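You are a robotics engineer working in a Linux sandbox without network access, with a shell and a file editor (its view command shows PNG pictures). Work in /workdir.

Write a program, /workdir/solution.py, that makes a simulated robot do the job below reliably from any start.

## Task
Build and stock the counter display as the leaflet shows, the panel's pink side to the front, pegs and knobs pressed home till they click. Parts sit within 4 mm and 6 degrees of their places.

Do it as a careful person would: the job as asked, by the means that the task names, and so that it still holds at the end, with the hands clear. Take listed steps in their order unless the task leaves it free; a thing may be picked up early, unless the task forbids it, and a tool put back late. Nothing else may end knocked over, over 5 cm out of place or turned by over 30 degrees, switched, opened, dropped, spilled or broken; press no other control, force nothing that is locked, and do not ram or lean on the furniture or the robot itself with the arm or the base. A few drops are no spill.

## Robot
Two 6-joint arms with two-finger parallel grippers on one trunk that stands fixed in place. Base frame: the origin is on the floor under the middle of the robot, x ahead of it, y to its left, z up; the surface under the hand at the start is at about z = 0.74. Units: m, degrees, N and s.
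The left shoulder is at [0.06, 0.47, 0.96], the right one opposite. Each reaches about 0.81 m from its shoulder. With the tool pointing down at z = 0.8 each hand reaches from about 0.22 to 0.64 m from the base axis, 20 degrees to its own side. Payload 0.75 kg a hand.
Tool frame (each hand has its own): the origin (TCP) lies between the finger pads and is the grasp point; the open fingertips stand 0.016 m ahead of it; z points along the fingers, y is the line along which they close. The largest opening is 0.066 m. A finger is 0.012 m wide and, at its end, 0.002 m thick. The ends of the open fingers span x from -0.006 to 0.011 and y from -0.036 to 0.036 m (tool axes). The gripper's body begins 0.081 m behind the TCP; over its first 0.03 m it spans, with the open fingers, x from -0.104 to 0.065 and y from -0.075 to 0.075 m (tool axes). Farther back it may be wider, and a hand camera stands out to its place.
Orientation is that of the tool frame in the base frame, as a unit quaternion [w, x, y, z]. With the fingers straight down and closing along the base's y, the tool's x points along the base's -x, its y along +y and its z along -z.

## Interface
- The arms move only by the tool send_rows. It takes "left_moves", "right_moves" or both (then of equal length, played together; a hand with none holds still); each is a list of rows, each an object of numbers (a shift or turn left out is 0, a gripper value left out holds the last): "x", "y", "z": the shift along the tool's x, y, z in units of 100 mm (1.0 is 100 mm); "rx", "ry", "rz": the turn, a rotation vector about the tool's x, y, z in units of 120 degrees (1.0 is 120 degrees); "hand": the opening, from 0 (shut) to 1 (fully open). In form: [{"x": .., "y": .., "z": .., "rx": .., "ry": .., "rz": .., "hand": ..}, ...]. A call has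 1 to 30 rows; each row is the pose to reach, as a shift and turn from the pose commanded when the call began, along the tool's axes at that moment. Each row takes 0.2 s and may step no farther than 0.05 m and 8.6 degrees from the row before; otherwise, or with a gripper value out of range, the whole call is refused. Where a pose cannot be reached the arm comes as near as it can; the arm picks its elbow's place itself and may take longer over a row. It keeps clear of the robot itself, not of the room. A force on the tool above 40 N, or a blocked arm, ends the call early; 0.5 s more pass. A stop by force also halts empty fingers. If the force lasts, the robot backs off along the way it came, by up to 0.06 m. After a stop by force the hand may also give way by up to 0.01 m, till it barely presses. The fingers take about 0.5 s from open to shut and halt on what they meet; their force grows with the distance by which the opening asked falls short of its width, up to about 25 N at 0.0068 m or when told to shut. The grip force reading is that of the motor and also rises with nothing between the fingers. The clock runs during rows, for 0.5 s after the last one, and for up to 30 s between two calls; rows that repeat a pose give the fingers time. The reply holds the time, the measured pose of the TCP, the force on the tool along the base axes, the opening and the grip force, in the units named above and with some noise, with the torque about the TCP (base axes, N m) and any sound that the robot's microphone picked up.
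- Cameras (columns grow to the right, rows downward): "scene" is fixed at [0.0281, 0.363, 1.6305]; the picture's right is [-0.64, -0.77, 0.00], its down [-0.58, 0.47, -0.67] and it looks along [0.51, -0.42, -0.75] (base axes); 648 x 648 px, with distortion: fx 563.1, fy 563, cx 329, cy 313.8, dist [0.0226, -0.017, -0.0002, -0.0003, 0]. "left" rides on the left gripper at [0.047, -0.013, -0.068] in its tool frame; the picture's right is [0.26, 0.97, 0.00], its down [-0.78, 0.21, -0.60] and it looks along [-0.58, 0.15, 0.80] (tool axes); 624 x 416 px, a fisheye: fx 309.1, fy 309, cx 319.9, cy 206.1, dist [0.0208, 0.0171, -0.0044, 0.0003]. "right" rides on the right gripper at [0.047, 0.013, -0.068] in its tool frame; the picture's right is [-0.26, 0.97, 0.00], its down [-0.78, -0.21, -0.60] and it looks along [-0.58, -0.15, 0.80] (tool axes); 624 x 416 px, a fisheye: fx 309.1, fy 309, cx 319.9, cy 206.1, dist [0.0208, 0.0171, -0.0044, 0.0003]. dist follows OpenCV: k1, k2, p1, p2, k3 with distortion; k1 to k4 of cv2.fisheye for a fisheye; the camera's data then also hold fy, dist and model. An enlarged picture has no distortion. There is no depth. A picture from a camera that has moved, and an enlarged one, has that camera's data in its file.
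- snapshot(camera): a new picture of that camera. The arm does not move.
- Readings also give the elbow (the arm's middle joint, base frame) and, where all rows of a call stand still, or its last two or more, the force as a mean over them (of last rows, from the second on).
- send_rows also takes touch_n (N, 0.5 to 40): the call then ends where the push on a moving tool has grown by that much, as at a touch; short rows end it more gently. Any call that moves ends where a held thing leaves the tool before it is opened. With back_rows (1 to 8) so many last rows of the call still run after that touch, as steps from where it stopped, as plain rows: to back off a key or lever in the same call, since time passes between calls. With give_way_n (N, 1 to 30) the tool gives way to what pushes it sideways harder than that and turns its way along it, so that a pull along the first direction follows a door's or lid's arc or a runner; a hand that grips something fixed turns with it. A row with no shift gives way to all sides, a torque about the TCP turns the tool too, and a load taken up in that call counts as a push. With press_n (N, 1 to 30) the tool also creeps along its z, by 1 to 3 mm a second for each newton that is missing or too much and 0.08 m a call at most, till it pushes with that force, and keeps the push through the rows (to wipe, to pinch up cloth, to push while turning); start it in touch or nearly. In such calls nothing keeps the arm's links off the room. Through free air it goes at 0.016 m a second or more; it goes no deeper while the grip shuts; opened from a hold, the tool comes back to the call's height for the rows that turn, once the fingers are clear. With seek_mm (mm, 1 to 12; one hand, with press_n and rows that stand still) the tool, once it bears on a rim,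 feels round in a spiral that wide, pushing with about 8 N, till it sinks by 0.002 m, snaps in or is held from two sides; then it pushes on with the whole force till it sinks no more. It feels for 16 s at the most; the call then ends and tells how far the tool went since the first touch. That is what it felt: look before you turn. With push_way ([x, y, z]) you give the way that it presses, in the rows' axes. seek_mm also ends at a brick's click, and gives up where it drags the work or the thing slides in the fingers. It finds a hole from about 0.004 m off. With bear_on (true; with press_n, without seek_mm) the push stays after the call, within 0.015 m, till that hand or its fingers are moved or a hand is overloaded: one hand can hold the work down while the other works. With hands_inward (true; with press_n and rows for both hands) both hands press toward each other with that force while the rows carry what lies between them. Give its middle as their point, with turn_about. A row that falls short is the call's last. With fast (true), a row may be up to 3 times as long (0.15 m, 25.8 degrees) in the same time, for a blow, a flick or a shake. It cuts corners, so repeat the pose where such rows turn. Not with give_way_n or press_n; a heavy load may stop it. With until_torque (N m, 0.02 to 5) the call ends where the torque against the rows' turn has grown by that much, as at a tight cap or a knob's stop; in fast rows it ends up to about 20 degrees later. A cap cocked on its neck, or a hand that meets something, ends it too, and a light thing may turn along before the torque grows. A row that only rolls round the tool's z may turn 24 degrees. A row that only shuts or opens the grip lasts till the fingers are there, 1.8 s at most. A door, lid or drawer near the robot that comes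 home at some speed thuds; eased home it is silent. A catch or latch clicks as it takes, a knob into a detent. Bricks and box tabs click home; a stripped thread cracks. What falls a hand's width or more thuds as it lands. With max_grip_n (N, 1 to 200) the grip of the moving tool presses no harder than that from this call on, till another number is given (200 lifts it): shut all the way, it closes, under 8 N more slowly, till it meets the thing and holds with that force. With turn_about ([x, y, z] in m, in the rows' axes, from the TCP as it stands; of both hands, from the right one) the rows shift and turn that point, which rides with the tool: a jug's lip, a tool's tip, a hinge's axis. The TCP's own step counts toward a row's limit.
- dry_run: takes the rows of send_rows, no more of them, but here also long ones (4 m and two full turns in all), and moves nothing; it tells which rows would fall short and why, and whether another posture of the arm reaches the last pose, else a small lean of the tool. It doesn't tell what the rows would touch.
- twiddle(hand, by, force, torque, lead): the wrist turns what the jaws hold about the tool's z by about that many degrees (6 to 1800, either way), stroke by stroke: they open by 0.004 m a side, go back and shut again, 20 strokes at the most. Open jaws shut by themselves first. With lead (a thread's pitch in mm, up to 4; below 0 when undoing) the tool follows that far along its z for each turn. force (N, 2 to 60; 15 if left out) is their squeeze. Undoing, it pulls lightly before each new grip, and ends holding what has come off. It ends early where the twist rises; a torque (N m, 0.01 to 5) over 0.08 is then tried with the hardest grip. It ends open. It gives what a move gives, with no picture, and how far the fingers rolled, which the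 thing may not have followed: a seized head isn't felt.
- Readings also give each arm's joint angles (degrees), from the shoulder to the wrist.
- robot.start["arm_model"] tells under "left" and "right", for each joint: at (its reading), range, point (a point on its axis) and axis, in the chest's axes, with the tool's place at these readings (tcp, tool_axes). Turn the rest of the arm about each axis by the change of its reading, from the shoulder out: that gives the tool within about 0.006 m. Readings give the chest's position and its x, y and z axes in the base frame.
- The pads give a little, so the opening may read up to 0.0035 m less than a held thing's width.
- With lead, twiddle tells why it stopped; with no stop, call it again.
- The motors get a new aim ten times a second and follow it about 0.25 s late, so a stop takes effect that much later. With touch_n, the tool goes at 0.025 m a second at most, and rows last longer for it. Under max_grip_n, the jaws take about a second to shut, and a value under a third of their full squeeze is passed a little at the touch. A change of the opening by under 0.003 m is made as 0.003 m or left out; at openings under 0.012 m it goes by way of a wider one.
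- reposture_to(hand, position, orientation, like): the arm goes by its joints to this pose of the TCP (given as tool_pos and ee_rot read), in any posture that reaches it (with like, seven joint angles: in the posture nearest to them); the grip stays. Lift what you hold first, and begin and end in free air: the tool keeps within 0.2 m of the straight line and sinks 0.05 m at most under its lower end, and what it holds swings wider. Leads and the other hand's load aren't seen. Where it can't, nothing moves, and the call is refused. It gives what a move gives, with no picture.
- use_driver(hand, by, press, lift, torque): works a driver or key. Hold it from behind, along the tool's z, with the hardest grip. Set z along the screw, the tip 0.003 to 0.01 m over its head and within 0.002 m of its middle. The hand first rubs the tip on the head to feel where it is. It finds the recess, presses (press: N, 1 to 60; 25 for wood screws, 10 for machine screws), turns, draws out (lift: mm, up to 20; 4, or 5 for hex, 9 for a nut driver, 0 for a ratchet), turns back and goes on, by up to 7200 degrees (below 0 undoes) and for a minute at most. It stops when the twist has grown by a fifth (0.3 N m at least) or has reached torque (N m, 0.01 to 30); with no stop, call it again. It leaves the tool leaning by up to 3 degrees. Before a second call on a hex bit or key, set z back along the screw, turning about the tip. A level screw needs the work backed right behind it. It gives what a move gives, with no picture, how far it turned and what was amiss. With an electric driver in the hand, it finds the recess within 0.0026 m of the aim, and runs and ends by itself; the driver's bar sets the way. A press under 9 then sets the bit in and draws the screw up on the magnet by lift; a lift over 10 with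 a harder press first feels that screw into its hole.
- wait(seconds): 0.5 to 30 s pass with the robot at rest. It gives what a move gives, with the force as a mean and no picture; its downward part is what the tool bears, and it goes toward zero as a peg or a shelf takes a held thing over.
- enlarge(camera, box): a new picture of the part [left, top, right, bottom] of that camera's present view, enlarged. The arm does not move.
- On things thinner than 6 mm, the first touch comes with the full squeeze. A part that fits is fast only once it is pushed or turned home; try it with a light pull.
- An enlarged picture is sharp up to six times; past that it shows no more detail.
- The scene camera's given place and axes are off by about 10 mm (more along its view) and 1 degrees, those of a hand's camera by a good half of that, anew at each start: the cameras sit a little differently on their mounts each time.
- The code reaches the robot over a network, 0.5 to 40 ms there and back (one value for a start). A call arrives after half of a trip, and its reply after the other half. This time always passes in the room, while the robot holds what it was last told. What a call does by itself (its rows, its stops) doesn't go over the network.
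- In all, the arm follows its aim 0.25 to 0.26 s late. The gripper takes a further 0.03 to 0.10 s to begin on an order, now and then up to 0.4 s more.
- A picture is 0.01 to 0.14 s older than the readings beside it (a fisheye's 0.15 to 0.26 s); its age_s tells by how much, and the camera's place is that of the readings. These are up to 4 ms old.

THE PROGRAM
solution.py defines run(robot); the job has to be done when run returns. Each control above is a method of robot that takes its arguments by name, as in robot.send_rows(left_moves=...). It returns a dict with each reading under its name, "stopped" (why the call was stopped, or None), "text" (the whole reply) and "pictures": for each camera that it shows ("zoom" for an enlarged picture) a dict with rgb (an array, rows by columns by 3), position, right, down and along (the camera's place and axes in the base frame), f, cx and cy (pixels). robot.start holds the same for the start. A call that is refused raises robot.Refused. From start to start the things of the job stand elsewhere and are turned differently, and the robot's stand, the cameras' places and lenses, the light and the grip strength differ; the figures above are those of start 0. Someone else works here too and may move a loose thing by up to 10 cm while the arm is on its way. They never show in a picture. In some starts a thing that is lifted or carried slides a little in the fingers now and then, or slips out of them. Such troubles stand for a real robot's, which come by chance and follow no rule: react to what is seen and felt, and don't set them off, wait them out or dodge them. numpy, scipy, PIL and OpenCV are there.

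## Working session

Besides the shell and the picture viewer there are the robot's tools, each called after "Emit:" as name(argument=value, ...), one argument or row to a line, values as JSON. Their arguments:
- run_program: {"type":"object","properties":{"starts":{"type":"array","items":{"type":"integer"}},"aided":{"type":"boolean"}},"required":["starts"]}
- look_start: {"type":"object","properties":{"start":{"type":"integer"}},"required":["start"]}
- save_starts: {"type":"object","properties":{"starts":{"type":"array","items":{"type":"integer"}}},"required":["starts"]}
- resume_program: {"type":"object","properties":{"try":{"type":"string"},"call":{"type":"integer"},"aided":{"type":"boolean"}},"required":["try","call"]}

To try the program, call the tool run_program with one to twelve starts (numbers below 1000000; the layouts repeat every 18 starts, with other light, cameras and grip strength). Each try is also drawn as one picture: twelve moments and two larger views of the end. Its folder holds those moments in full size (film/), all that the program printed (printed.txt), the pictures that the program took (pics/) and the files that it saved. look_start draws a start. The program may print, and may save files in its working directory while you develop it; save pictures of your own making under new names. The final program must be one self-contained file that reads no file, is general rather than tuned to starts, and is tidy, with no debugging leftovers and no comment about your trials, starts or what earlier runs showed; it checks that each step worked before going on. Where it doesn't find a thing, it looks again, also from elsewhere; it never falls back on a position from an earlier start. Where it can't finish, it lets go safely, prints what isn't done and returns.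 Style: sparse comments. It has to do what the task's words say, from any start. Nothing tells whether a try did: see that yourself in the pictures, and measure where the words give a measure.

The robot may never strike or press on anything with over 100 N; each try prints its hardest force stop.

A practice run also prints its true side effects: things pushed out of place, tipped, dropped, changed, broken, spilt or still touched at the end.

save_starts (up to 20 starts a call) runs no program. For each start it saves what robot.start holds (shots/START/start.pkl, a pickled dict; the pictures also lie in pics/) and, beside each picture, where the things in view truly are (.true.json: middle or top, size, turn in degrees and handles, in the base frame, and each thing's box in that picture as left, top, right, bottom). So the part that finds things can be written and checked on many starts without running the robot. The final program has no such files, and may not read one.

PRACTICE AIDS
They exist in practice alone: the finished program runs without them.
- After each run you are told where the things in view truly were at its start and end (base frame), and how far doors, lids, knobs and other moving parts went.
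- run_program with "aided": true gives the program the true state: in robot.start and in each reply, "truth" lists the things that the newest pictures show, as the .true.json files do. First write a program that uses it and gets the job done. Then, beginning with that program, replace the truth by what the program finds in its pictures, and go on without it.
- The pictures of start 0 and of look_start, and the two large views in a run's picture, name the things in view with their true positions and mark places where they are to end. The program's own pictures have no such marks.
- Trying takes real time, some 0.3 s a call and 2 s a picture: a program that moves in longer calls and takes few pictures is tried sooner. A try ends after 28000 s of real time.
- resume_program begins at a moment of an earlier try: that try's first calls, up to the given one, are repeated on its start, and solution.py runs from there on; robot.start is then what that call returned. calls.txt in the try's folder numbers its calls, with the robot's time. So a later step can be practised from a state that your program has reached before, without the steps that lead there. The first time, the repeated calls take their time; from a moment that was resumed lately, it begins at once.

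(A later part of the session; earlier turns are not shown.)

```bash
cd /workdir && cat src/12_build.py
```

```text
# ---------------------------------------------------------------- building the display

SLOT_DEPTH, SLOT_SWING = 0.014, 0.8 * DEG / MM
TRIES = 8


def post_grasps():
    """Grasps from either side of a post, and a bonus for low ones across the plain faces."""
    height, tilt = grid(np.arange(-150, -9, 20), np.arange(-70, 71, 10) * DEG).T
    grasps, bonus = [], []
    for closing, along, lead, toll in ((Y, X, 3, 0), (X, Y, 7, 0.3)):
        ways = np.outer(np.sin(tilt), along) - np.outer(np.cos(tilt), Z)
        points = 3.85 * X + np.outer(height, Z) + np.outer(lead * np.sign(tilt), along)
        grasps.append(pinches(points * MM, closing, ways))
        bonus.append(np.tile(-4 * MM * height - toll, 2))
    return np.concatenate(grasps), np.concatenate(bonus)


def sheet_grasps(places, depth, most):
    """Pinches on a sheet's top edge. Where the sheet is too far away, the fingers lean across it and it swings
    in line with them as it leaves its rack. Gives the grasps before and after that, and their bonus."""
    u, tilt, swing = grid(places, np.arange(-44, 45, 4) * DEG, np.arange(0, most + 1, 1.5) * DEG).T
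    ways = np.outer(np.sin(tilt), X) - np.outer(np.cos(tilt), Z)
    tips = (np.outer(u, X) - depth * Z) * MM
    held = pinches(tips, Y, ways)
    wedge = 5 * np.cos(swing) + (depth / np.cos(tilt) + 5 * abs(np.tan(tilt))) * np.sin(swing)
    closings = np.outer(np.cos(swing), Y) - np.sin(swing)[:, None] * ways
    taken = pinches(tips + (wedge[:, None] / 2 * closings - 2.5 * Y) * MM, closings,
                    np.cos(swing)[:, None] * ways + np.outer(np.sin(swing), Y))
    return taken, held, np.tile(-15 * swing - tilt ** 2 - 0.02 * abs(u), 2)


def peg_grasps(lean):
    """Fingers across the middle of the rod, where they fit between the rails of its rack."""
    tilt, roll = grid(np.arange(-10, 31, 5) * DEG, np.arange(-16, 17, 8) * DEG).T
    ways = np.outer(np.sin(tilt), Z) - np.outer(np.cos(tilt), Y)
    grasps = pinches((np.outer(3.0 * np.tan(tilt), Z) - (0, 3.0, 23.4)) * MM, X, ways)
    return pose(rotation=spin(2, np.tile(roll, 2))) @ grasps, np.tile(-3 * (tilt - lean) ** 2 - 4 * roll ** 2, 2)


def brace_poses(u):
    """Shut fingertips against the panel's back near a hole, and a bonus for those nearest to it."""
    aside, lean, back, roll = grid((-48, -36, -24, -14, 0, 14, 24), np.arange(30, 81, 10) * DEG,
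                                   np.arange(12, 50, 6) * DEG, np.arange(0, 360, 22.5) * DEG).T
    ways = np.cos(back)[:, None] * (np.outer(np.sin(lean), X) - np.outer(np.cos(lean), Z)) - np.outer(np.sin(back), Y)
    tips = np.outer(u + aside, X) + 2.5 * Y - np.outer(HOLE_DROP + 13 * (aside == 0), Z)
    poses = frame(tips * MM, ways, Y) @ pose(rotation=spin(2, roll)) @ pose(-TIP)
    fingers = np.vstack([FINGER, FINGER * [1, -1, 1, 1]])
    pierced = panel_shape().box((u - 5, u + 5), (0, 5.5), (-HOLE_DROP - 5, 5 - HOLE_DROP))
    sunk = fingers[:, 3] - pierced.distance(apply(poses, fingers[:, :3]))
    at_tip = sunk[:, fingers[:, 2] > 0.01].max(1)
    fair = sunk.max(1) < at_tip + 0.0003
    return shifted(poses, np.outer(at_tip, Y))[fair], -0.012 * abs(aside[fair])


def card_grasps():
    """Pinches on a card's faces, beside its hole."""
    side, tilt = grid((-1, 1), np.arange(-10, 56, 5) * DEG).T
    ways = -np.outer(side * np.sin(tilt), X) - np.outer(np.cos(tilt), Z)
    return pinches((np.outer(side, 16 * X) + 3 * Z) * MM, Y, ways), np.tile(-tilt ** 2, 2)


def round_hold(part):
    """The grasps by which a tub or a knob can be put in its place, the opening for them, and its thickness."""
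    return (round_grasps(-18, 0, 50), *TUB[:2]) if part.kind == "tub" else (round_grasps(-1.5, 4, 100), *KNOB[:2])


def from_height(height, toward=np.zeros(3)):
    """Rates the directions to a camera by their rise, and by how they agree with another one."""
    return lambda ways: ways @ toward - 6 * (ways[:, 2] - height) ** 2


class Builder(Fitter):
    """The steps of the leaflet."""

    def take_stock(self):
        self.survey()
        self.tell_ends(self.pegs, (0, 0, -23), Y, PEG_DOUBT)
        self.tell_ends(self.posts, (TENON_X, 0, 0), Z, POST_DOUBT)
        for parts in (self.posts, self.pegs, self.knobs):
            parts.sort(key=lambda part: -part.position[1])
        for part in self.things:
            part.origin = part.pose

    def fit_of(self, part):
        """Where and how a part goes into the display."""
        if part in self.posts:
            side = (-1, 1)[self.posts.index(part)]
            seat = pose((side * (SOCKET_U + TENON_X), SOCKET_V, POST_HEIGHT), spin(2, np.pi * (side > 0)))
            return Fit(part, [self.base], seat, -Z, TENON_LENGTH, 3.5, (TENON_X, 0, -POST_HEIGHT - TENON_LENGTH))
        if part in self.pegs:
            seat = frame((HOLES[self.pegs.index(part)], -2.5, -HOLE_DROP), Y, Z)
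            return Fit(part, [self.panel], seat, Y, STUB, -2.5, (0, 0, STUB),
                       rolls=range(-60, 61, 15), sway=0.004, capture=0.0012)
        if part in self.cards:
            hosts = [self.panel, self.pegs[self.cards.index(part)]]
            return Hook(part, hosts, pose(-CARD_OUT * Y), Y, PEG_LENGTH - CARD_OUT, 9, (0, 0, 0), sway=0.002)
        if part in self.knobs:
            return Fit(part, [self.posts[self.knobs.index(part)]], pose(KNOB_FLAT * Z), -Z, DOWEL, 1.5,
                       (0, 0, -KNOB_FLAT), rolls=range(0, 360, 20), sway=0.001, capture=0.002)
        if part in self.tubs:
            seat = pose((WELLS[self.tubs.index(part)], WELL_V, TUB_HEIGHT - WELL_DEPTH))
            return Fit(part, [self.base], seat, -Z, WELL_DEPTH, 4, (0, 0, -TUB_HEIGHT), rolls=range(0, 360, 20))
        bottom, height = (0, PANEL_HEIGHT) if part is self.panel else (PANEL_HEIGHT, HEADER_HEIGHT)
        return Grooves(part, [*self.posts, self.base], pose((0, 0, bottom + height - POST_HEIGHT)), -Z,
                       POST_HEIGHT - bottom, 4.5, (-136, 0, -height), (136, 0, -height), spare=0.012)

    def handy(self, part):
        """Whether a tub or a knob will be easy to take to its place when the display stands."""
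        before, (grasps, opening, _) = self.belief.save(), round_hold(part)
        try:
            for other in (*self.posts, self.panel, *self.pegs, *self.cards, self.header):
                other.put(self.fit_of(other).home, variances(0, 0), self.base)
            with hidden([body for body in self.loose_parts() if body is not part]):
                self.choose(part, grasps, steepness(part, grasps), opening, 0.045 * Z, *self.fit_of(part).span(0.03),
                            least=-1.5 - part.pose[2, 2])
            return True
        except NoHold:
            return False
        finally:
            self.belief.restore(before)

    def make_ready(self):
        """Moves the tubs and knobs that would be hard to get at later."""
        for part in self.loose_parts():
            for moves in range(4):
                self.orient(part)
                if moves and part.pose[2, 2] > 0.9 or self.handy(part):
                    break
                with contextlib.suppress(NoHold):
                    self.set_aside(part)

    def stand_post(self, post):
        fit = self.fit_of(post)
        arm = self.fetch(fit, *post_grasps(), 0.038, 0.023, 0.07, 0.054, level(2, 0.7, 0.5, 0.5))
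        fit.spare = 0.012
        self.present(arm, fit, 0.05, from_height(0.5))
        self.enter(arm, fit, 0.8 * MM, True)
        self.drive(arm, fit, (1, 4, 8))
        self.leave(arm, fit, variances(0.2, 0.15))

    def draw_out(self, arm, foot, most):
        """Pulls a sheet up and along its slot. As the slot lets it lean further, the wrist draws its top back, so
        that it is nearly in line with the fingers when it comes free. The outstretched elbow stays as it is."""
        start, name = arm.tool.pose, arm.load.name
        swings = pose(TIP) @ pose(rotation=spin(0, np.arange(-30, 30, 0.1) * DEG)) @ pose(-TIP)
        along = -0.9 * (start[:3, 2] @ foot[:3, 0]) * foot[:3, 0]
        upright, height, lean = start, 0.0, 0.0
        for _ in range(40):
            rise = (apply(arm.tool.pose, TIP) - apply(upright, TIP))[2]
            if rise > (3.4 if arm.width < 0.0055 else 5) * SLOT_DEPTH:
                return
            height = min(height + (0.002 if rise < 1.3 * SLOT_DEPTH else 0.007), rise + 0.028)
            lean = np.clip(SLOT_SWING * (rise - 0.004), lean, most)
            upright = foot @ turn(lean * X) @ inv(foot) @ start
            q = arm.solve(shifted(upright @ swings, rise * Z + min(rise + 0.002, 1.6 * SLOT_DEPTH) * along))[0]
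            q = q[abs(q[:, 2] - arm.joints[2]).argmin()]
            way = np.sign(q - arm.joints) * (abs(q - arm.joints) > HARDLY)
            q[2], way[1:3] = arm.joints[2], (-1, -0.55)
            pull = 1.0 + 450 * (height - rise)
            self.send(arm, [arm.rest(q) + way * arm.play(q) + arm.give(q, pull * Z)])
            print("  > pull", round(pull, 1), round(lean / DEG, 1), fmt((apply(arm.tool.pose, TIP) - apply(start, TIP)) / MM), arm.width, fmt(arm.wrench[:3], 0))
            self.check_hold(arm)
        self.line(arm, start, 0.006)
        self.release(arm)
        raise Trouble(f"the {name} did not come up")

    def take_sheet(self, sheet, fit):
        """Tips a sheet towards the robot if it leans away, pinches it and draws it out of its rack."""
        taken, held, bonus = sheet_grasps((-20, -10, 0, 10, 20), 11.5, 45)
        top, opening = pose(-fit.points[0, 2] * Z), 0.05
        rest, most = (3 * DEG, 11 * DEG) if sheet is self.panel else (1 * DEG, 0)
        for _ in range(3):
            foot = standing(*apply(sheet.pose, -top[:3, 3]), bearing(sheet.pose[:3, 0]))
            lean = min(offset(foot, sheet.pose)[3] + 0.008 / top[2, 3], rest)
            near, goal = (foot @ turn(angle * X) @ top for angle in (lean, rest))
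            arm, grasp, k = self.choose_with_room(sheet, inv(sheet.pose) @ near @ taken, bonus, opening,
                                                  0.03 * Z - 0.2 * top[2, 3] * foot[:3, 1], *fit.span(0.04), held)
            self.approach(arm, sheet, grasp, opening, level(2, 0.5, 0.3, 0.5), None, 1.3 * MM)
            self.clasp(arm, sheet, grasp, 0.005, 0.025)
            if norm((goal - near)[:3, 3]) < 0.004:
                break
            self.line(arm, shifted(arm.tool.pose, (goal - near)[:3, 3]), 0.006)
            self.release(arm)
            sheet.put(goal, variances(np.array([2, 1, 1]), np.array([3, 0.2, 0.5])), about=foot)
            if self.sight(arm.camera, sheet) < 0.5:
                raise Lost(sheet)
        else:
            raise Trouble(f"the {sheet.name} leans away")
        self.draw_out(arm, foot, most)
        sheet.local = inv(held[k])
        self.shake(arm, 2, 3)
        self.report(fit, "taken")

    def slide_sheet(self, sheet):
        fit = self.fit_of(sheet)
        if not (self.holder(sheet) or fit.engaged()):
            self.take_sheet(sheet, fit)
        _, grasps, bonus = sheet_grasps((-20, 0, 20), 11.5, 0)
        arm = self.fetch(fit, grasps, bonus, 0.02, 0.005, 0.05, 0.026, variances(1, 0.5))
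        fit.spare *= 2.5
        self.present(arm, fit, 0.026, from_height(0.35, -self.base.pose[:3, 1]), 0.2, 0.3)
        self.enter(arm, fit, 1.0 * MM, False)
        self.drive(arm, fit, (1, 3, 6), 2 * MM)
        self.leave(arm, fit, variances(0.4, 0.2), 0.02)

    def right_panel(self):
        """Notes that the panel, left alone, stands upright again."""
        foot = self.base.pose @ pose(SOCKET_V * MM * Y)
        self.panel.put(foot @ pose(PANEL_HEIGHT * MM * Z), variances(np.array([1, 0.4, 0.2]), np.array([0.5, 0.1, 0.2])),
                       self.base, foot)

    def best_brace(self, arm, poses, bonus):
        """Of the poses behind the panel, the one that suits an arm best, and its score."""
        tools = self.panel.pose @ poses
        hover = shifted(backed(tools, STAND_OFF), 0.008 * self.panel.pose[:3, 1])
        palms = self.panel.shape.distance(apply(poses, arm.palm[:, :3])) - arm.palm[:, 3]
        score = self.fitness(arm, np.stack([hover, tools], 1), 0, [self.panel, self.other(arm).load],
                             np.where(palms.min(1) > 0.012, bonus, -np.inf), 300, False)
        return poses[score.argmax()], score.max()

    def brace(self, arm, poses, bonus):
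        """Sets the shut fingertips against the back of the panel."""
        grasp, score = self.best_brace(arm, poses, bonus)
        if np.isinf(score):
            raise Trouble("no way to hold against the peg")
        print("GRASP brace", fmt(apply(grasp, TIP) / MM), fmt(grasp[:3, 2], 2), round(score, 2))
        self.travel(arm, backed(self.panel.pose @ shifted(grasp, 0.008 * Y), STAND_OFF), hand=0)
        for distance in (STAND_OFF, 0.018):
            self.line(arm, backed(self.panel.pose @ shifted(grasp, 0.008 * Y), distance))
            self.sight(arm.camera, self.panel)
        self.line(arm, self.panel.pose @ shifted(grasp, 0.006 * Y), 0.008)
        self.ease(arm, self.panel.pose @ shifted(grasp, 0.003 * Y))
        self.ease(arm, self.panel.pose @ grasp, 0.002, -2 * self.panel.pose[:3, 1], 0)
        print("  > braced", twist(offset(self.panel.pose @ grasp @ pose(TIP), arm.tool.pose @ pose(TIP))), fmt(arm.joints / DEG, 0))

    def plant_peg(self, peg):
        fit, u = self.fit_of(peg), HOLES[self.pegs.index(peg)]
        grasps = peg_grasps((22 if u == HOLES[-1] else 10) * DEG)
        arm = self.fetch(fit, *grasps, 0.024, 0.010, 0.03, 0.02, variances(np.array([1.5, 0.7, 2.5]), np.array([0.7, 2, 0])), 0.04,
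                         np.outer((1.2, -1.2, 2.4, -2.4), MM * Z))
        other, braces, now, scores = self.other(arm), brace_poses(u), arm.joints, []
        for arm.joints in arm.solve(fit.span(0)[0] @ inv(peg.local))[0]:
            scores.append(self.best_brace(other, *braces)[1])
        arm.joints = now
        self.present(arm, fit, 0.02, from_height(0.25, self.base.pose[:3, :3] @ (-2, -2, 0)), bonus=np.array(scores))
        self.enter(arm, fit, 0.6 * MM, True)
        self.brace(other, *braces)
        clicked = self.press(arm, fit, 22, other)
        self.line(other, backed(shifted(other.tool.pose, 0.008 * fit.forward), STAND_OFF))
        self.right_panel()
        if not clicked:
            raise Trouble("the peg does not click")
        self.leave(arm, fit, variances(0.2, 0.8), eyes=[arm, other], leeway=3.5 * MM)

    def hang_card(self, card):
        fit = self.fit_of(card)
        arm = self.fetch(fit, *card_grasps(), 0.017, 0.002, 0.035, 0.02, level(1.5, 2, 2, 0.5), 0.05)
        self.present(arm, fit, 0.02, from_height(0.25, self.base.pose[:3, :3] @ (-1.5, -2.5, 0)))
        self.enter(arm, fit, 0.9 * MM, False)
        for _ in range(5):
            self.ease(arm, fit.tool(-fit.depth))
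            self.shake(arm, 0.4, 0.7)
            self.compare(arm, fit, 0.05)
            if abs(fit.short()) < 1.0 * MM:
                break
        fit.seat[2, 3] -= CARD_SAG * MM
        self.ease(arm, fit.tool(-fit.depth))
        self.right_panel()
        self.leave(arm, fit, variances(0.7, 3), 0.012, leeway=3 * MM)

    def fetch_round(self, fit):
        """Takes a tub or a knob up, first turning it over if no grasp suits both it and its place."""
        part, (grasps, opening, thickness) = fit.part, round_hold(fit.part)
        for _ in range(4):
            self.orient(part)
            with contextlib.suppress(NoHold):
                return self.fetch(fit, grasps, steepness(part, grasps), opening, thickness, 0.045, 0.03, variances(2, 0), 0.04)
            self.set_aside(part)
        raise Trouble(f"the {part.name} can't be brought the right way up")

    def cap_post(self, knob):
        fit = self.fit_of(knob)
        arm = self.fetch_round(fit)
        self.present(arm, fit, 0.02, from_height(0.1), 0.12, 0.24)
        self.enter(arm, fit, 0.8 * MM, True)
        if not self.press(arm, fit, 24):
            raise Trouble("the knob does not click")
        self.leave(arm, fit, variances(0.2, 0.5), leeway=3.5 * MM)

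    def place_tub(self, tub):
        fit = self.fit_of(tub)
        arm = self.fetch_round(fit)
        self.present(arm, fit, 0.02, from_height(0.5, -self.base.pose[:3, 1]), 0.14, 0.28)
        self.enter(arm, fit, 0.9 * MM, False)
        self.drive(arm, fit, (1, 3), 3 * MM)
        self.leave(arm, fit, variances(0.7, 0.5))

    def steps(self):
        """Each step's name and method. A part is named by its list and number, since the first step sorts them."""
        def on(method, parts, k=0):
            return lambda: method(parts[k])

        return [("finding the parts", self.take_stock), ("placing the base", self.bring_base),
                ("making ready", self.make_ready),
                ("right post", on(self.stand_post, self.posts, 1)), ("left post", on(self.stand_post, self.posts)),
                ("panel", on(self.slide_sheet, [self.panel])),
                *((f"peg {k + 1}", on(self.plant_peg, self.pegs, k)) for k in range(4)),
                *((card.name, on(self.hang_card, [card])) for card in self.cards),
                ("header", on(self.slide_sheet, [self.header])),
                ("left knob", on(self.cap_post, self.knobs)), ("right knob", on(self.cap_post, self.knobs, 1)),
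                *((tub.name, on(self.place_tub, [tub])) for tub in self.tubs),
                ("last look", self.inspect), ("drawing back", self.withdraw)]

    def inspect(self):
        """Looks the finished display over from the front, and tells of any part that isn't at its place."""
        middle, shares = apply(self.base.pose, (0, 0.02, 0.09)), {}
        for arm in self.arms:
            self.park(self.other(arm))
            side = unit(self.base.pose[:3, :3] @ (-0.5 * arm.sign, -1, 0.9))
            self.travel(arm, self.vantage(arm, middle, lambda ways: 6 * ways @ side, 0.24, 0.34), hand=OPENING)
            for shot in (self.shoot(arm.camera), self.shoot(arm.camera, middle + 0.07 * arm.sign * Y, 0.11)):
                for part in (self.base, *self.mounted()):
                    if found := self.study(shot, part, 0.4):
                        shares[part] = max(shares.get(part, 0), found[0])
        print("  > last", [round(share, 2) for share in shares.values()])
        for part, share in shares.items():
            if share < 0.4:
                print(f"the {part.name} is not seen at its place")

    def withdraw(self):
        for arm in self.arms:
            self.park(arm)

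    def recover(self, regrasp):
        """Draws the load out of any fit, finds what is lost, and brings the base back if it has been moved."""
        for arm in self.arms:
            with contextlib.suppress(Lost):
                self.check_hold(arm)
            if arm.load and arm.way_out is not None:
                self.line(arm, arm.way_out, 0.006)
            arm.way_out = None
            if regrasp and arm.load and arm.load.kind in ("peg", "knob", "tub"):
                self.lay_down(arm)
        for body in self.things:
            if body.lost and body.origin is not None:
                self.search(body)
        if self.base_brought and not self.base_placed(1.3):
            self.withdraw()
            with contextlib.suppress(NoHold):
                self.bring_base()

    def persist(self, step):
        """Does a step, and sets things right and tries again where it goes wrong."""
        for attempt in range(TRIES):
            try:
                if attempt:
                    self.recover(attempt % 3 == 0)
                return step()
            except (Trouble, self.robot.Refused) as trouble:
                print(trouble)
        raise Trouble(f"given up after {TRIES} tries")

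    def let_go(self):
        """Puts down what the hands hold, and draws them back."""
        for arm in self.arms:
            with contextlib.suppress(Trouble, self.robot.Refused):
                if arm.load and arm.way_out is not None:
                    self.line(arm, arm.way_out, 0.006)
                if arm.load:
                    self.lay_down(arm)
        for arm in self.arms:
            with contextlib.suppress(Trouble, self.robot.Refused):
                if arm.load:
                    self.release(arm)
                self.park(arm)


def run(robot):
    builder = Builder(robot)
    steps = builder.steps()
    for done, (_, step) in enumerate(steps):
        try:
            builder.persist(step)
        except Trouble as trouble:
            builder.let_go()
            print(f"Stopped ({trouble}). Not done:", ", ".join(name for name, _ in steps[done:]))
            return
    print("All steps of the leaflet are done.")
```

```bash
cd /workdir && cat src/08_finding.py src/09_handling.py
```

```text
# ---------------------------------------------------------------- finding the parts

SURVEY = np.array([[10, 23, 61, -2, 102, -70], [52, 20, 54, -26, 103, -56], [35, 26, 55, 25, 103, 20],
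                   [37, 35, 34, 24, 100, 64], [42, 25, 55, 4, 76, 121]]) * DEG
CARD_ORDER = ("red", "yellow", "blue", "purple")  # left to right, as on the leaflet
TUB_ORDER = ("black", "orange", "green")
BALL = ball_shape()
KNOB_RESTS = ((0, 1), (22, 4), (53, 8), (93, 14), (138, 9), (159, 5))  # tilts, and how many headings are tried for each
# For a part on its side: its middle, the tilt of its axis, the middle's height, its footprint, and its rolls.
LYING = {"post": ((4, 0, -100), 90, 11.5, (215, 23), (0, 90, 180, 270)), "peg": ((0, 0, -22), 85.6, 7.9, (58, 11), (90,)),
         "tub": ((0, 0, -21), 90, 20.5, (42, 40), (0,)), "card": ((0, 0, -28), 90, 5.3, (82, 50), (90, 270))}


def lying(kind, roll):
    """The pose of a part that lies along x round the origin."""
    middle, tilt, height = LYING[kind][:3]
    return pose(height * MM * Z, spin(1, tilt * DEG) @ spin(2, roll * DEG)) @ pose(-MM * np.array(middle))


def standing(x, y, z, yaw):
    return pose((x, y, z), spin(2, yaw))


def facing(x, y, yaw):
    """Of yaw and its opposite, the one that turns a thing's front to the robot."""
    return yaw + np.pi * (heading(yaw + np.pi / 2) @ (x, y, 0) < 0)


def level(shift, yaw, lean=0.1, height=0.2):
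    """The covariance of a thing that stands on a known surface."""
    return variances(np.array([shift, shift, height]), np.array([lean, lean, yaw]))


POST_DOUBT, PEG_DOUBT = level(4, 1.5, 0.7, 1.0), variances(np.array([2.5, 0.7, 3]), np.array([1.5, 3, 0]))


class Finder(Watcher):
    """Finds the parts on the table."""

    def __init__(self, robot):
        super().__init__(robot)

        def part(name, shape):
            self.things.append(Body(self.belief, name, shape))
            return self.things[-1]

        self.base, self.panel, self.header = (part(name, shape()) for name, shape in (
            ("base", base_shape), ("panel", panel_shape), ("header", header_shape)))
        self.posts = [part("post", post_shape()) for _ in range(2)]
        self.pegs = [part("peg", peg_shape()) for _ in range(4)]
        self.cards = [part(colour + " card", card_shape(colour)) for colour in CARD_ORDER]
        self.knobs = [part("knob", BALL) for _ in range(2)]
        self.tubs = [part(colour + " tub", tub_shape(colour)) for colour in TUB_ORDER]
        self.rest_noted = False

    def review(self, body, shots, least=0.5):
        """Fits a body to earlier shots. Returns how many edge points bear it out, and what share they are."""
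        now, good, total = Shot(None, None, self.arms).stance, 0.0, 1e-6
        for shot in shots:
            self.recall(shot.stance)
            found = self.study(shot, body, least)
            if found:
                good, total = good + found[1] * (found[0] >= least), total + found[1] / max(found[0], 0.05)
        self.recall(now)
        return good, good / total

    def identify(self, bodies, guesses, cov, shots, least=0.5):
        """Keeps the guess at the bodies' poses that the shots bear out best, if any is good enough. Gives its score."""
        before = self.belief.save()
        best = (0.0, before)
        for guess in guesses:
            for body, place in zip(bodies, guess):
                body.put(place, cov)
            ahead = sorted(shots, key=lambda shot: -apply(inv(shot.place), guess[0][:3, 3])[2] /
                           norm(shot.place[:3, 3] - guess[0][:3, 3]) ** 1.5)
            good, share = np.mean([self.review(body, ahead, least) for body in bodies], 0)
            if good * share > best[0] and share > 0.7 * least:
                best = (good * share, self.belief.save())
            self.belief.restore(before)
        self.belief.restore(best[1])
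        return best[0]

    def vacant(self, height, margin=0.004):
        """The places of a chart that nothing known takes up."""
        points = grid(MAP_X, MAP_Y, [height])[:, None]
        return (self.gaps(points, 0.0) > margin).reshape(len(MAP_X), -1)

    def fix(self, name, shape, place, beside):
        """Notes a fixture, whose place is as well known as that of a part beside it."""
        body = next((body for body in self.fixtures if body.name == name), None)
        if not body:
            body = Body(self.belief, name, shape)
            self.fixtures.append(body)
        body.put(standing(*place[:2, 3], TABLE, bearing(place[:3, 0])), np.zeros((6, 6)), beside)
        body.attach(None)

    def find_base(self, shots):
        height = TABLE + BASE_HEIGHT * MM
        for _, x, y, yaw in spots(self.chart(shots, "white", height), 330, 150, 20, 3):
            if self.identify([self.base], [[standing(x, y, height, yaw + half)] for half in (0, np.pi)],
                             level(20, 5), shots, 0.65):
                return

    def find_sheets(self, shots):
        _, x, y, yaw = spots(self.chart(shots, "pink", 0.80, 0.865), 273, 30, 16)[0]
        guess, rack = standing(x, y, 0.876, facing(x, y, yaw)), rack_shape(146, 39, 18)
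        self.fix("sheet rack", rack, guess @ pose(-0.015 * Y), None)
        if self.identify([self.panel], [[guess]], level(10, 2, 3.0, 1.5), shots):
            foot = self.panel.pose @ pose(-PANEL_HEIGHT * MM * Z)
            self.fix("sheet rack", rack, foot @ pose(-0.026 * Y), self.panel)
            beside = standing(*apply(foot, -0.053 * Y)[:2], 0.794, bearing(foot[:3, 0]))
            if self.identify([self.header], [[beside]], level(5, 1, 2.0, 1.5), shots, 0.4):
                self.fix("sheet rack", rack, self.header.pose @ pose(0.026 * Y), self.header)

    def find_posts(self, shots):
        ends = np.array(spots(self.chart(shots, "wood", 0.84, 0.89, 0.94), 22, most=2))[:, 1:3]
        for _ in range(2):
            yaw = bearing(ends[1] - ends[0]) + np.pi / 2  # square holes hold them square to their row
            guesses = [[standing(x, y, 0.955, yaw + half) @ pose(-TENON_X * MM * X) for x, y in ends] for half in (0, np.pi)]
            if not self.identify(self.posts, guesses, POST_DOUBT, shots):
                return
            ends = np.array([apply(post.pose, TENON_X * MM * X)[:2] for post in self.posts])
        self.fix("post rack", rack_shape(56, 21, 30), standing(*ends.mean(0), 0, yaw + np.pi / 2), self.posts[0])

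    def find_cards(self, shots):
        found = np.array([spots(self.chart(shots, card.shape.colour, 0.775, 0.815), 48, 8)[0] for card in self.cards])
        middle, square = found[:, 1:3].mean(0), cv2.minAreaRect(found[:, 1:3].astype(np.float32))[2] * DEG
        yaw = max((square, square + np.pi / 2), key=lambda yaw: np.cos(2 * (found[:, 3] - yaw)).sum())
        yaw = facing(*middle, yaw)
        if self.identify(self.cards, [[standing(x, y, 0.812, yaw) for _, x, y, _ in found]], level(2, 2, 1.5, 1.0), shots):
            self.fix("card rack", rack_shape(76, 46, 13), standing(*middle, 0, yaw), self.cards[0])

    def find_pegs(self, shots):
        chart = self.chart(shots, "steel", 0.761) * self.vacant(0.765, 0.01)
        row = np.array([-69, -23, 23, 69])
        _, x, y, yaw = spots(chart, 52, 10, row=row)[0]
        places = (x, y, 0.7605) + row[:, None] * MM * heading(yaw + np.pi / 2)
        guesses = [[frame(place, heading(yaw + half), Z) @ pose(0.023 * Z) for place in places] for half in (0, np.pi)]
        if self.identify(self.pegs, guesses, PEG_DOUBT, shots):
            self.fix("peg rack", rack_shape(84, 13, 12), standing(x, y, 0, yaw + np.pi / 2), self.pegs[0])

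    def find_rest(self, shots):
        """Notes the leaflet, and the low rack that may be empty."""
        self.rest_noted = True
        paper = cv2.blur(self.chart(shots, "white", 0.745) * self.vacant(0.765, 0.02), (3, 3)) > 0.45
        outlines = cv2.findContours(paper.astype(np.uint8), cv2.RETR_EXTERNAL, cv2.CHAIN_APPROX_SIMPLE)[0]
        if outlines:
            hull = cv2.approxPolyDP(cv2.convexHull(max(outlines, key=cv2.contourArea)), 2, True)[:, 0]
            hull = np.column_stack([MAP_X[hull[:, 1]], MAP_Y[hull[:, 0]]])
            a, b = max(zip(hull, np.roll(hull, 1, 0)),
                       key=lambda ends: np.ptp(ends, 0)[1] * (np.mean(ends, 0)[0] < hull[:, 0].max() - 0.02))
            half = norm(b - a) / 2 / MM + 10
            board = [(u, v, z) for u in (-half, half + 80) for v, z in ((0, 0), (80, 300), (200, 0))]
            middle = (a + b) / 2
            self.fix("leaflet", Shape("white").block(board, False),
                     standing(*middle, 0, facing(*middle, bearing(b - a))), self.base)
        chart = np.maximum(self.chart(shots, "pale wood", 0.748), self.chart(shots, "pink", 0.755))
        score, x, y, yaw = spots(chart * self.vacant(0.747, 0.006), 124, 28)[0]
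        if score > 0.3:
            self.fix("knob rack", rack_shape(45, 16, 8), standing(x, y, 0, yaw), self.base)

    def find_knob(self, knob, shots):
        chart = self.chart(shots, "pink", 0.755) * self.vacant(0.76)
        for score, x, y, _ in spots(chart, 26, most=3):
            if score > 0.2 and self.identify([knob], [[pose((x, y, 0.754))]], variances(3, 0), shots):
                return

    def find_tub(self, tub, shots):
        chart = self.chart(shots, tub.shape.colour, 0.782) * self.vacant(0.77)
        for score, x, y, _ in spots(chart, 42, most=4):
            if score > 0.08 and self.identify([tub], [[pose((x, y, 0.782))]], level(3, 0, 0.3, 0.5), shots):
                return

    def find_fallen(self, body, shots):
        height, size, rolls = LYING[body.kind][2:]
        turns = np.arange(0, 360, 20 if body in self.tubs else 180) * DEG
        rests = [turn(angle * Z) @ lying(body.kind, roll) for angle in turns for roll in rolls]
        rests += [turn(np.pi * X)] * (body in self.tubs)
        for floor in (TABLE, TABLE + BASE_HEIGHT * MM):
            chart = self.chart(shots, body.shape.colour, floor + height * MM) * self.vacant(floor + 0.007)
            for score, x, y, yaw in spots(chart, *size, most=2):
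                guesses = [[standing(x, y, floor, yaw) @ rest] for rest in rests]
                if score > 0.15 and self.identify([body], guesses, variances(3, 4), shots, 0.55):
                    return

    def find_part(self, body, shots):
        """Finds a single part, where it was last or at the start, or else anywhere on the table."""
        body.shape = BALL if body in self.knobs else body.shape
        if body.origin is not None and self.identify([body], [[body.pose], [body.origin]], variances(4, 4), shots, 0.55):
            return
        if body in self.tubs:
            self.find_tub(body, shots)
        elif body in self.knobs:
            self.find_knob(body, shots)
        if not body.known and body.origin is not None and body.kind in LYING:
            self.find_fallen(body, shots)

    def find_all(self, shots):
        """Finds the lost parts. One that isn't found still counts as an obstacle where it was last."""
        lost = [body for body in self.things if body.lost]
        for body in lost:
            body.known = False
        for bodies, find in (([self.base], self.find_base), ([self.panel, self.header], self.find_sheets),
                             (self.posts, self.find_posts), (self.cards, self.find_cards), (self.pegs, self.find_pegs)):
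            if not all(body.known or body.origin is not None and body is not self.base for body in bodies):
                self.frame_shots(shots)
                find(shots)
        self.frame_shots(shots)
        if len(self.fixtures) == 4 and not self.rest_noted:
            self.find_rest(shots)
        for body in lost:
            if not body.known and body is not self.base:
                self.find_part(body, shots)
        for body in lost:
            body.lost, body.known = not body.known, body.known or body.origin is not None

    def survey(self):
        """Looks over the whole table with both hands, and again from other places for what is missing."""
        shots = []
        for attempt in range(3):
            for arm in (arm for arm in self.arms if not arm.load):
                self.park(self.other(arm))
                pictures, own = [], []
                for joints in SURVEY:
                    joints = (joints + attempt * RNG.uniform(-1, 1, 6) * [0.12, 0, 0, 0.15, 0, 0.3]) * arm.mirror
                    raised = joints - np.arange(attempt, 12)[:, None] * (0, 0.05, 0, 0, 0, 0)
                    self.travel(arm, raised[np.argmax(self.clearance(arm, raised, OPENING) > MARGIN)], hand=OPENING)
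                    pictures.append(self.picture(arm.camera))
                    own.append(Shot(None, arm.camera, self.arms))
                self.balance(arm.camera, pictures)
                for picture, shot in zip(pictures, own):
                    shot.view = View(picture, self.gains[arm.side])
                self.calibrate(arm, own)
                shots += own
            self.park(self.right)
            self.find_all(shots)
            if not any(body.lost for body in self.things):
                return
        raise Trouble("not found: " + ", ".join(body.name for body in self.things if body.lost))

    def free_arm(self, point):
        return self.left if (point[1] > -0.05 or self.right.load) and not self.left.load else self.right

    def views_round(self, arm, point, rise, near, far, skip=()):
        """Brings a hand's camera to one side of a point after another."""
        points = point + 0.012 * ring_of(Z, 4)
        for side in unit(heading(bearing(arm.shoulder - point) + np.array([0, 1.4, -1.4, 2.6])) + rise * Z):
            self.travel(arm, self.vantage(arm, points, lambda ways: 6 * ways @ side, near, far, skip), hand=OPENING)
            yield arm

    def tell_ends(self, bodies, middle, axis, cov):
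        """Looks from close by whether a row of parts is turned half round an axis through their middles."""
        arm, middle = self.free_arm(bodies[0].position), np.array(middle) * MM
        points = [apply(body.pose, middle) for body in bodies]
        self.travel(arm, self.vantage(arm, points, lambda ways: -6 * (ways[:, 2] - 0.95) ** 2, 0.14, 0.24, bodies))
        shots = [self.shoot(arm.camera, point, 0.04) for point in points]
        self.frame_shots(shots)
        before, outcomes = self.belief.save(), []
        for flip in (np.eye(4), pose(middle) @ turn(np.pi * axis) @ pose(-middle)):
            scores = [self.identify([body], [[body.pose @ flip]] * 5, cov, [shot]) for body, shot in zip(bodies, shots)]
            outcomes.append((sum(scores) * all(scores), self.belief.save()))
            print("  > ends", bodies[0].name, fmt(scores, 0))
            self.belief.restore(before)
        self.belief.restore(max(outcomes, key=lambda outcome: outcome[0])[1])
        self.park(arm)

    def orient(self, knob):
        """Finds which way up a knob lies, unless that is known."""
        if knob.shape is not BALL:
            return
        arm, shots = self.free_arm(knob.position), []
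        self.make_way(arm, aim(knob.position + 0.05 * Z, 0, 0))
        axes = [spin(2, yaw) @ spin(1, tilt * DEG) for tilt, count in KNOB_RESTS for yaw in np.arange(count) * 2 * np.pi / count]
        for _ in self.views_round(arm, knob.position, 0.9, 0.12, 0.2, [knob]):
            knob.loosen(variances(1 if shots else 3, 0))
            shots.append(self.shoot(arm.camera, knob.position, 0.035))
            if (self.study(shots[-1], knob) or [0])[0] < 0.4:
                break
            if len(shots) > 2:
                self.frame_shots(shots)
                knob.shape = knob_shape()
                if self.identify([knob], [[pose(knob.position, axis)] for axis in axes], variances(1.5, np.array([9, 9, 0])), shots):
                    return
                knob.shape = BALL
        raise Lost(knob)

    def search(self, body):
        """Looks for a part round the place where it was last, then over the whole table."""
        body.attach(None)
        arm = self.free_arm(body.position)
        self.park(self.other(arm))
        shots = []
        for _ in self.views_round(arm, np.r_[body.position[:2], (body.position[2] + TABLE) / 2], 1.2, 0.2, 0.32, [body]):
            shots.append(self.shoot(arm.camera))
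            if len(shots) > 2:
                self.find_all(shots)
            if not body.lost:
                return
        self.survey()

# ---------------------------------------------------------------- handling

TIP = np.array([0.0037, 0, 0.016])  # the middle between the fingertips, in the tool frame
STAND_OFF = 0.045


def pinches(points, closings, ways):
    """Tool poses with the fingertips at the points, closing along the given lines and pointing the given ways."""
    poses = frame(points, ways, closings)
    return np.concatenate([poses, poses @ turn(np.pi * Z)]) @ pose(-TIP)


def leaning(azimuths, tilts):
    return heading(azimuths) * np.sin(tilts)[:, None] - Z * np.cos(tilts)[:, None]


def backed(poses, distance):
    return poses @ pose(-distance * Z)


class Handler(Finder):
    """Takes parts up and sets them down."""

    def comfort(self, arm, stations):
        """Rates sets of tool poses by the arm's postures; -inf where it can't go through them."""
        q, slack = arm.solve(stations)
        smooth = abs(np.diff(q, axis=1)).max((1, 2), initial=0) < 1.2
        lowest = (stations[..., 2, :3] @ arm.palm[:, :3].T - arm.palm[:, 3]).min(-1) + stations[..., 2, 3]
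        stretched = np.maximum(75 * DEG - q[..., 2].min(1), 0)
        score = 2 * np.minimum(slack.min(1), 0.3) - 2 * stretched ** 2 - 10 * np.maximum(stretched - 42 * DEG, 0)
        return np.where((slack.min(1) > 0.02) & smooth & (lowest.min(1) > TABLE), score, -np.inf)

    def fitness(self, arm, stations, width, skip, bonus, most=150, alone=True):
        """Rates sets of tool poses by their comfort and room; -inf where any pose of a set is no good."""
        score = bonus + self.comfort(arm, stations)
        rated = np.full(len(score), -np.inf)
        order = np.argsort(-score)[:np.isfinite(score).sum()]
        for some in np.array_split(order, np.arange(most, len(order), most))[:8]:
            if len(some):
                q = arm.solve(stations[some])[0].reshape(-1, 6)
                room = self.clearance(arm, q, width, None, skip, alone).reshape(len(some), -1).min(1)
                rated[some] = np.where(room > 0.0015, score[some] - 0.004 / np.clip(room, 1e-4, 0.02), -np.inf)
            if np.isfinite(rated).sum() > most / 3:
                break
        return rated

    def pick_stations(self, body, grasps, lift):
        tools = body.pose @ grasps
        return np.stack([backed(tools, STAND_OFF), backed(tools, STAND_OFF / 2), tools, shifted(tools, lift)], -3)

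    def place_stations(self, tools, hover):
        return np.stack([shifted(tools, hover), tools, backed(tools, STAND_OFF / 2), backed(tools, STAND_OFF)], -3)

    def choose(self, body, grasps, bonus, opening, lift, targets=None, hover=None, held=None, least=-np.inf):
        """The arm and grasp (with its number) that suit both where a part is and one of the poses it may be given."""
        best, held = (least, None, None, None), grasps if held is None else held
        picks = self.pick_stations(body, grasps, lift)
        for arm in (arm for arm in self.arms if not arm.load):
            score, hand = bonus, arm.hand_beads(opening)[::3]
            for poses, beads, room in ((held, arm.palm, 0.005), (backed(grasps, STAND_OFF), hand, 0.012)):
                gaps = body.shape.distance(apply(poses, beads[:, :3])) - beads[:, 3]
                score = np.where(gaps.min(1) > room, score, -np.inf)
            if targets is not None:
                fair = np.flatnonzero(np.isfinite(score + self.comfort(arm, picks)))
                stations = self.place_stations(targets[:, None] @ held[fair], hover)
                swing = abs(arm.solve(stations[:, :, 0])[0] - arm.solve(picks[fair, -1])[0])[..., 3:].sum(-1)
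                rated = self.fitness(arm, stations.reshape(-1, *stations.shape[2:]), opening, [body],
                                     (score[fair] - 0.06 * swing).ravel(), 400)
                score[fair] = rated.reshape(swing.shape).max(0)
            score = self.fitness(arm, picks, opening, [body], score)
            best = max(best, (score.max(), arm, grasps[score.argmax()], score.argmax()), key=lambda choice: choice[0])
        if best[1] is None:
            raise NoHold(f"no way to hold the {body.name}")
        print("GRASP", body.name, best[1].side, fmt(apply(best[2], TIP) / MM), "z", fmt(best[2][:3, 2], 2), "x", fmt(best[2][:3, 0], 2), round(best[0], 2))
        return best[1:]

    def make_way(self, arm, goal):
        """Parks the other arm if it stands near where this one is going."""
        other = self.other(arm)
        mine = arm.beads(np.linspace(arm.joints, arm.solve(goal)[0], 4)[1:])[0].reshape(-1, 3)
        if cdist(mine, other.beads(other.joints)[0]).min() < 0.14:
            self.park(other)

    def sight(self, camera, body):
        """Looks at a body. Returns the share of its edges that the picture bears out."""
        found = self.study(self.shoot(camera), body, 0.42)
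        return found[0] if found else 0.0

    def approach(self, arm, body, grasp, opening, doubt, radius=None, tolerance=1 * MM):
        """Brings the open fingers round a part, having looked at it from close by."""
        arm.opening, shares = opening, []

        def look(least):
            shot = self.shoot(arm.camera, radius and apply(body.pose @ grasp, TIP), radius)
            found = self.spot(shot, body, [least, doubt + variances(4, 0), doubt + variances(8, 0)], None, 0.42, 0.68)
            shares.append(found[0] if found else 0.0)
            if shares[-1] < 0.15 or len(shares) > 1 and max(shares) < 0.48:
                raise Lost(body)

        edge_on = body in self.cards and body.pose[2, 2] > 0.9
        self.make_way(arm, body.pose @ grasp)
        self.travel(arm, body.pose @ shifted(backed(grasp, STAND_OFF), -0.04 * Y * edge_on), hand=opening)
        look(doubt)
        if edge_on:
            self.line(arm, backed(body.pose @ grasp, STAND_OFF))
        self.line(arm, backed(body.pose @ grasp, 0.022))
        self.settle(arm, backed(body.pose @ grasp, 0.022), TIP, 1.5 * tolerance, 1.5 * DEG, 3, arm.tool.pose[:3, 2])
        look(0.1 * doubt)
        self.line(arm, body.pose @ grasp, 0.008)
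        self.settle(arm, body.pose @ grasp, TIP, tolerance, 1.0 * DEG, 5)
        print("  > at", body.name, twist(offset(body.pose @ grasp @ pose(TIP), arm.tool.pose @ pose(TIP))), fmt(arm.joints / DEG, 0))

    def clasp(self, arm, body, grasp, thickness, more=0.003, play=2.0, gropes=()):
        """Shuts the fingers on a part, which then rides with the tool. Where they catch on something beside
        the part, they try again with each of the shifts in `gropes`."""
        for shift in (*gropes, None):
            self.send(arm, [arm.rest(arm.joints) + arm.give(arm.joints, -Z)], 0)
            if shift is None or arm.width < thickness + more:
                break
            print("  > grope", arm.width, shift)
            self.grip(arm, arm.opening)
            self.settle(arm, body.pose @ shifted(grasp, shift), TIP, 0.6 * MM, 1.0 * DEG, 5)
        if not thickness - 0.0042 < arm.width < thickness + more or arm.width < 0.0004:
            self.release(arm)
            raise Trouble(f"the fingers missed the {body.name}")
        body.attach(arm.tool)
        body.local = shifted(body.local, -apply(body.local @ grasp, TIP)[1] * Y)
        body.loosen(variances(np.array([0.5, 0.3, 0.5]) * play, play), arm.tool.pose @ pose(TIP))
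        arm.load, arm.held_width = body, min(arm.width, thickness)

    def release(self, arm, doubt=variances(1.0, 1.0), opening=None):
        """Opens the fingers and draws them straight back."""
        body, arm.load = arm.load, None
        if body:
            body.attach(None)
            body.loosen(doubt)
        self.grip(arm, opening or arm.opening)
        self.line(arm, backed(arm.tool.pose, STAND_OFF))

    def best_target(self, arm, targets, hover, bonus=0.0):
        """Of the poses that the load may be given, the one that suits the arm best."""
        stations = self.place_stations(targets @ inv(arm.load.local), hover)
        score = self.fitness(arm, stations, min(arm.opening, arm.width + 0.016), [arm.load], bonus)
        if np.isinf(score.max()):
            raise Trouble(f"no way to set the {arm.load.name} down")
        return targets[score.argmax()]

    def lift(self, arm, way):
        """Draws the load straight out of its place. Rocks it where it sticks, and puts it back if that is no help."""
        start, name, along = arm.tool.pose, arm.load.name, unit(way)
        rocks = np.vstack([0 * Z] + [size * ring_of(along, 4)[[0, 2, 1, 3]] for size in (0.0015, 0.003, 0.004, 0.002)])
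        stuck, gone = 0, 0.0
        while stuck < len(rocks):
            if gone < (0.03 if stuck else 0.012):
                self.ease(arm, shifted(start, (gone + 0.007) * along + rocks[stuck]), 0.003, min(1 + 2 * stuck, 11) * along, 0)
            else:
                self.line(arm, shifted(start, way), 0.008)
            self.check_hold(arm)
            before, gone = gone, (arm.tool.pose - start)[:3, 3] @ along
            print("  > lift", stuck, fmt((arm.tool.pose - start)[:3, 3] / MM))
            if gone > norm(way) - 0.012:
                return
            stuck += gone < before + 0.0015
        self.line(arm, start, 0.006)
        self.release(arm, variances(2, 1))
        raise Trouble(f"the {name} did not come up")

    def set_down(self, arm, target):
        """Lowers the load to a pose on the table till it bears on it, and lets go."""
        goal = target @ inv(arm.load.local)
        self.make_way(arm, goal)
        self.travel(arm, shifted(goal, 0.04 * Z))
        self.line(arm, shifted(goal, 0.011 * Z))
        self.check_hold(arm)
        for _ in range(7):
            height = arm.tool.position[2]
            self.ease(arm, shifted(goal, (height - 0.003 - goal[2, 3]) * Z), force=-1.5 * Z, learn=0)
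            if arm.tool.position[2] > height - 0.001 and height < goal[2, 3] + 0.009:
                break
        arm.load.shape = BALL if arm.load in self.knobs else arm.load.shape
        self.release(arm, variances(2, 1 if arm.load in self.tubs else 5))
```

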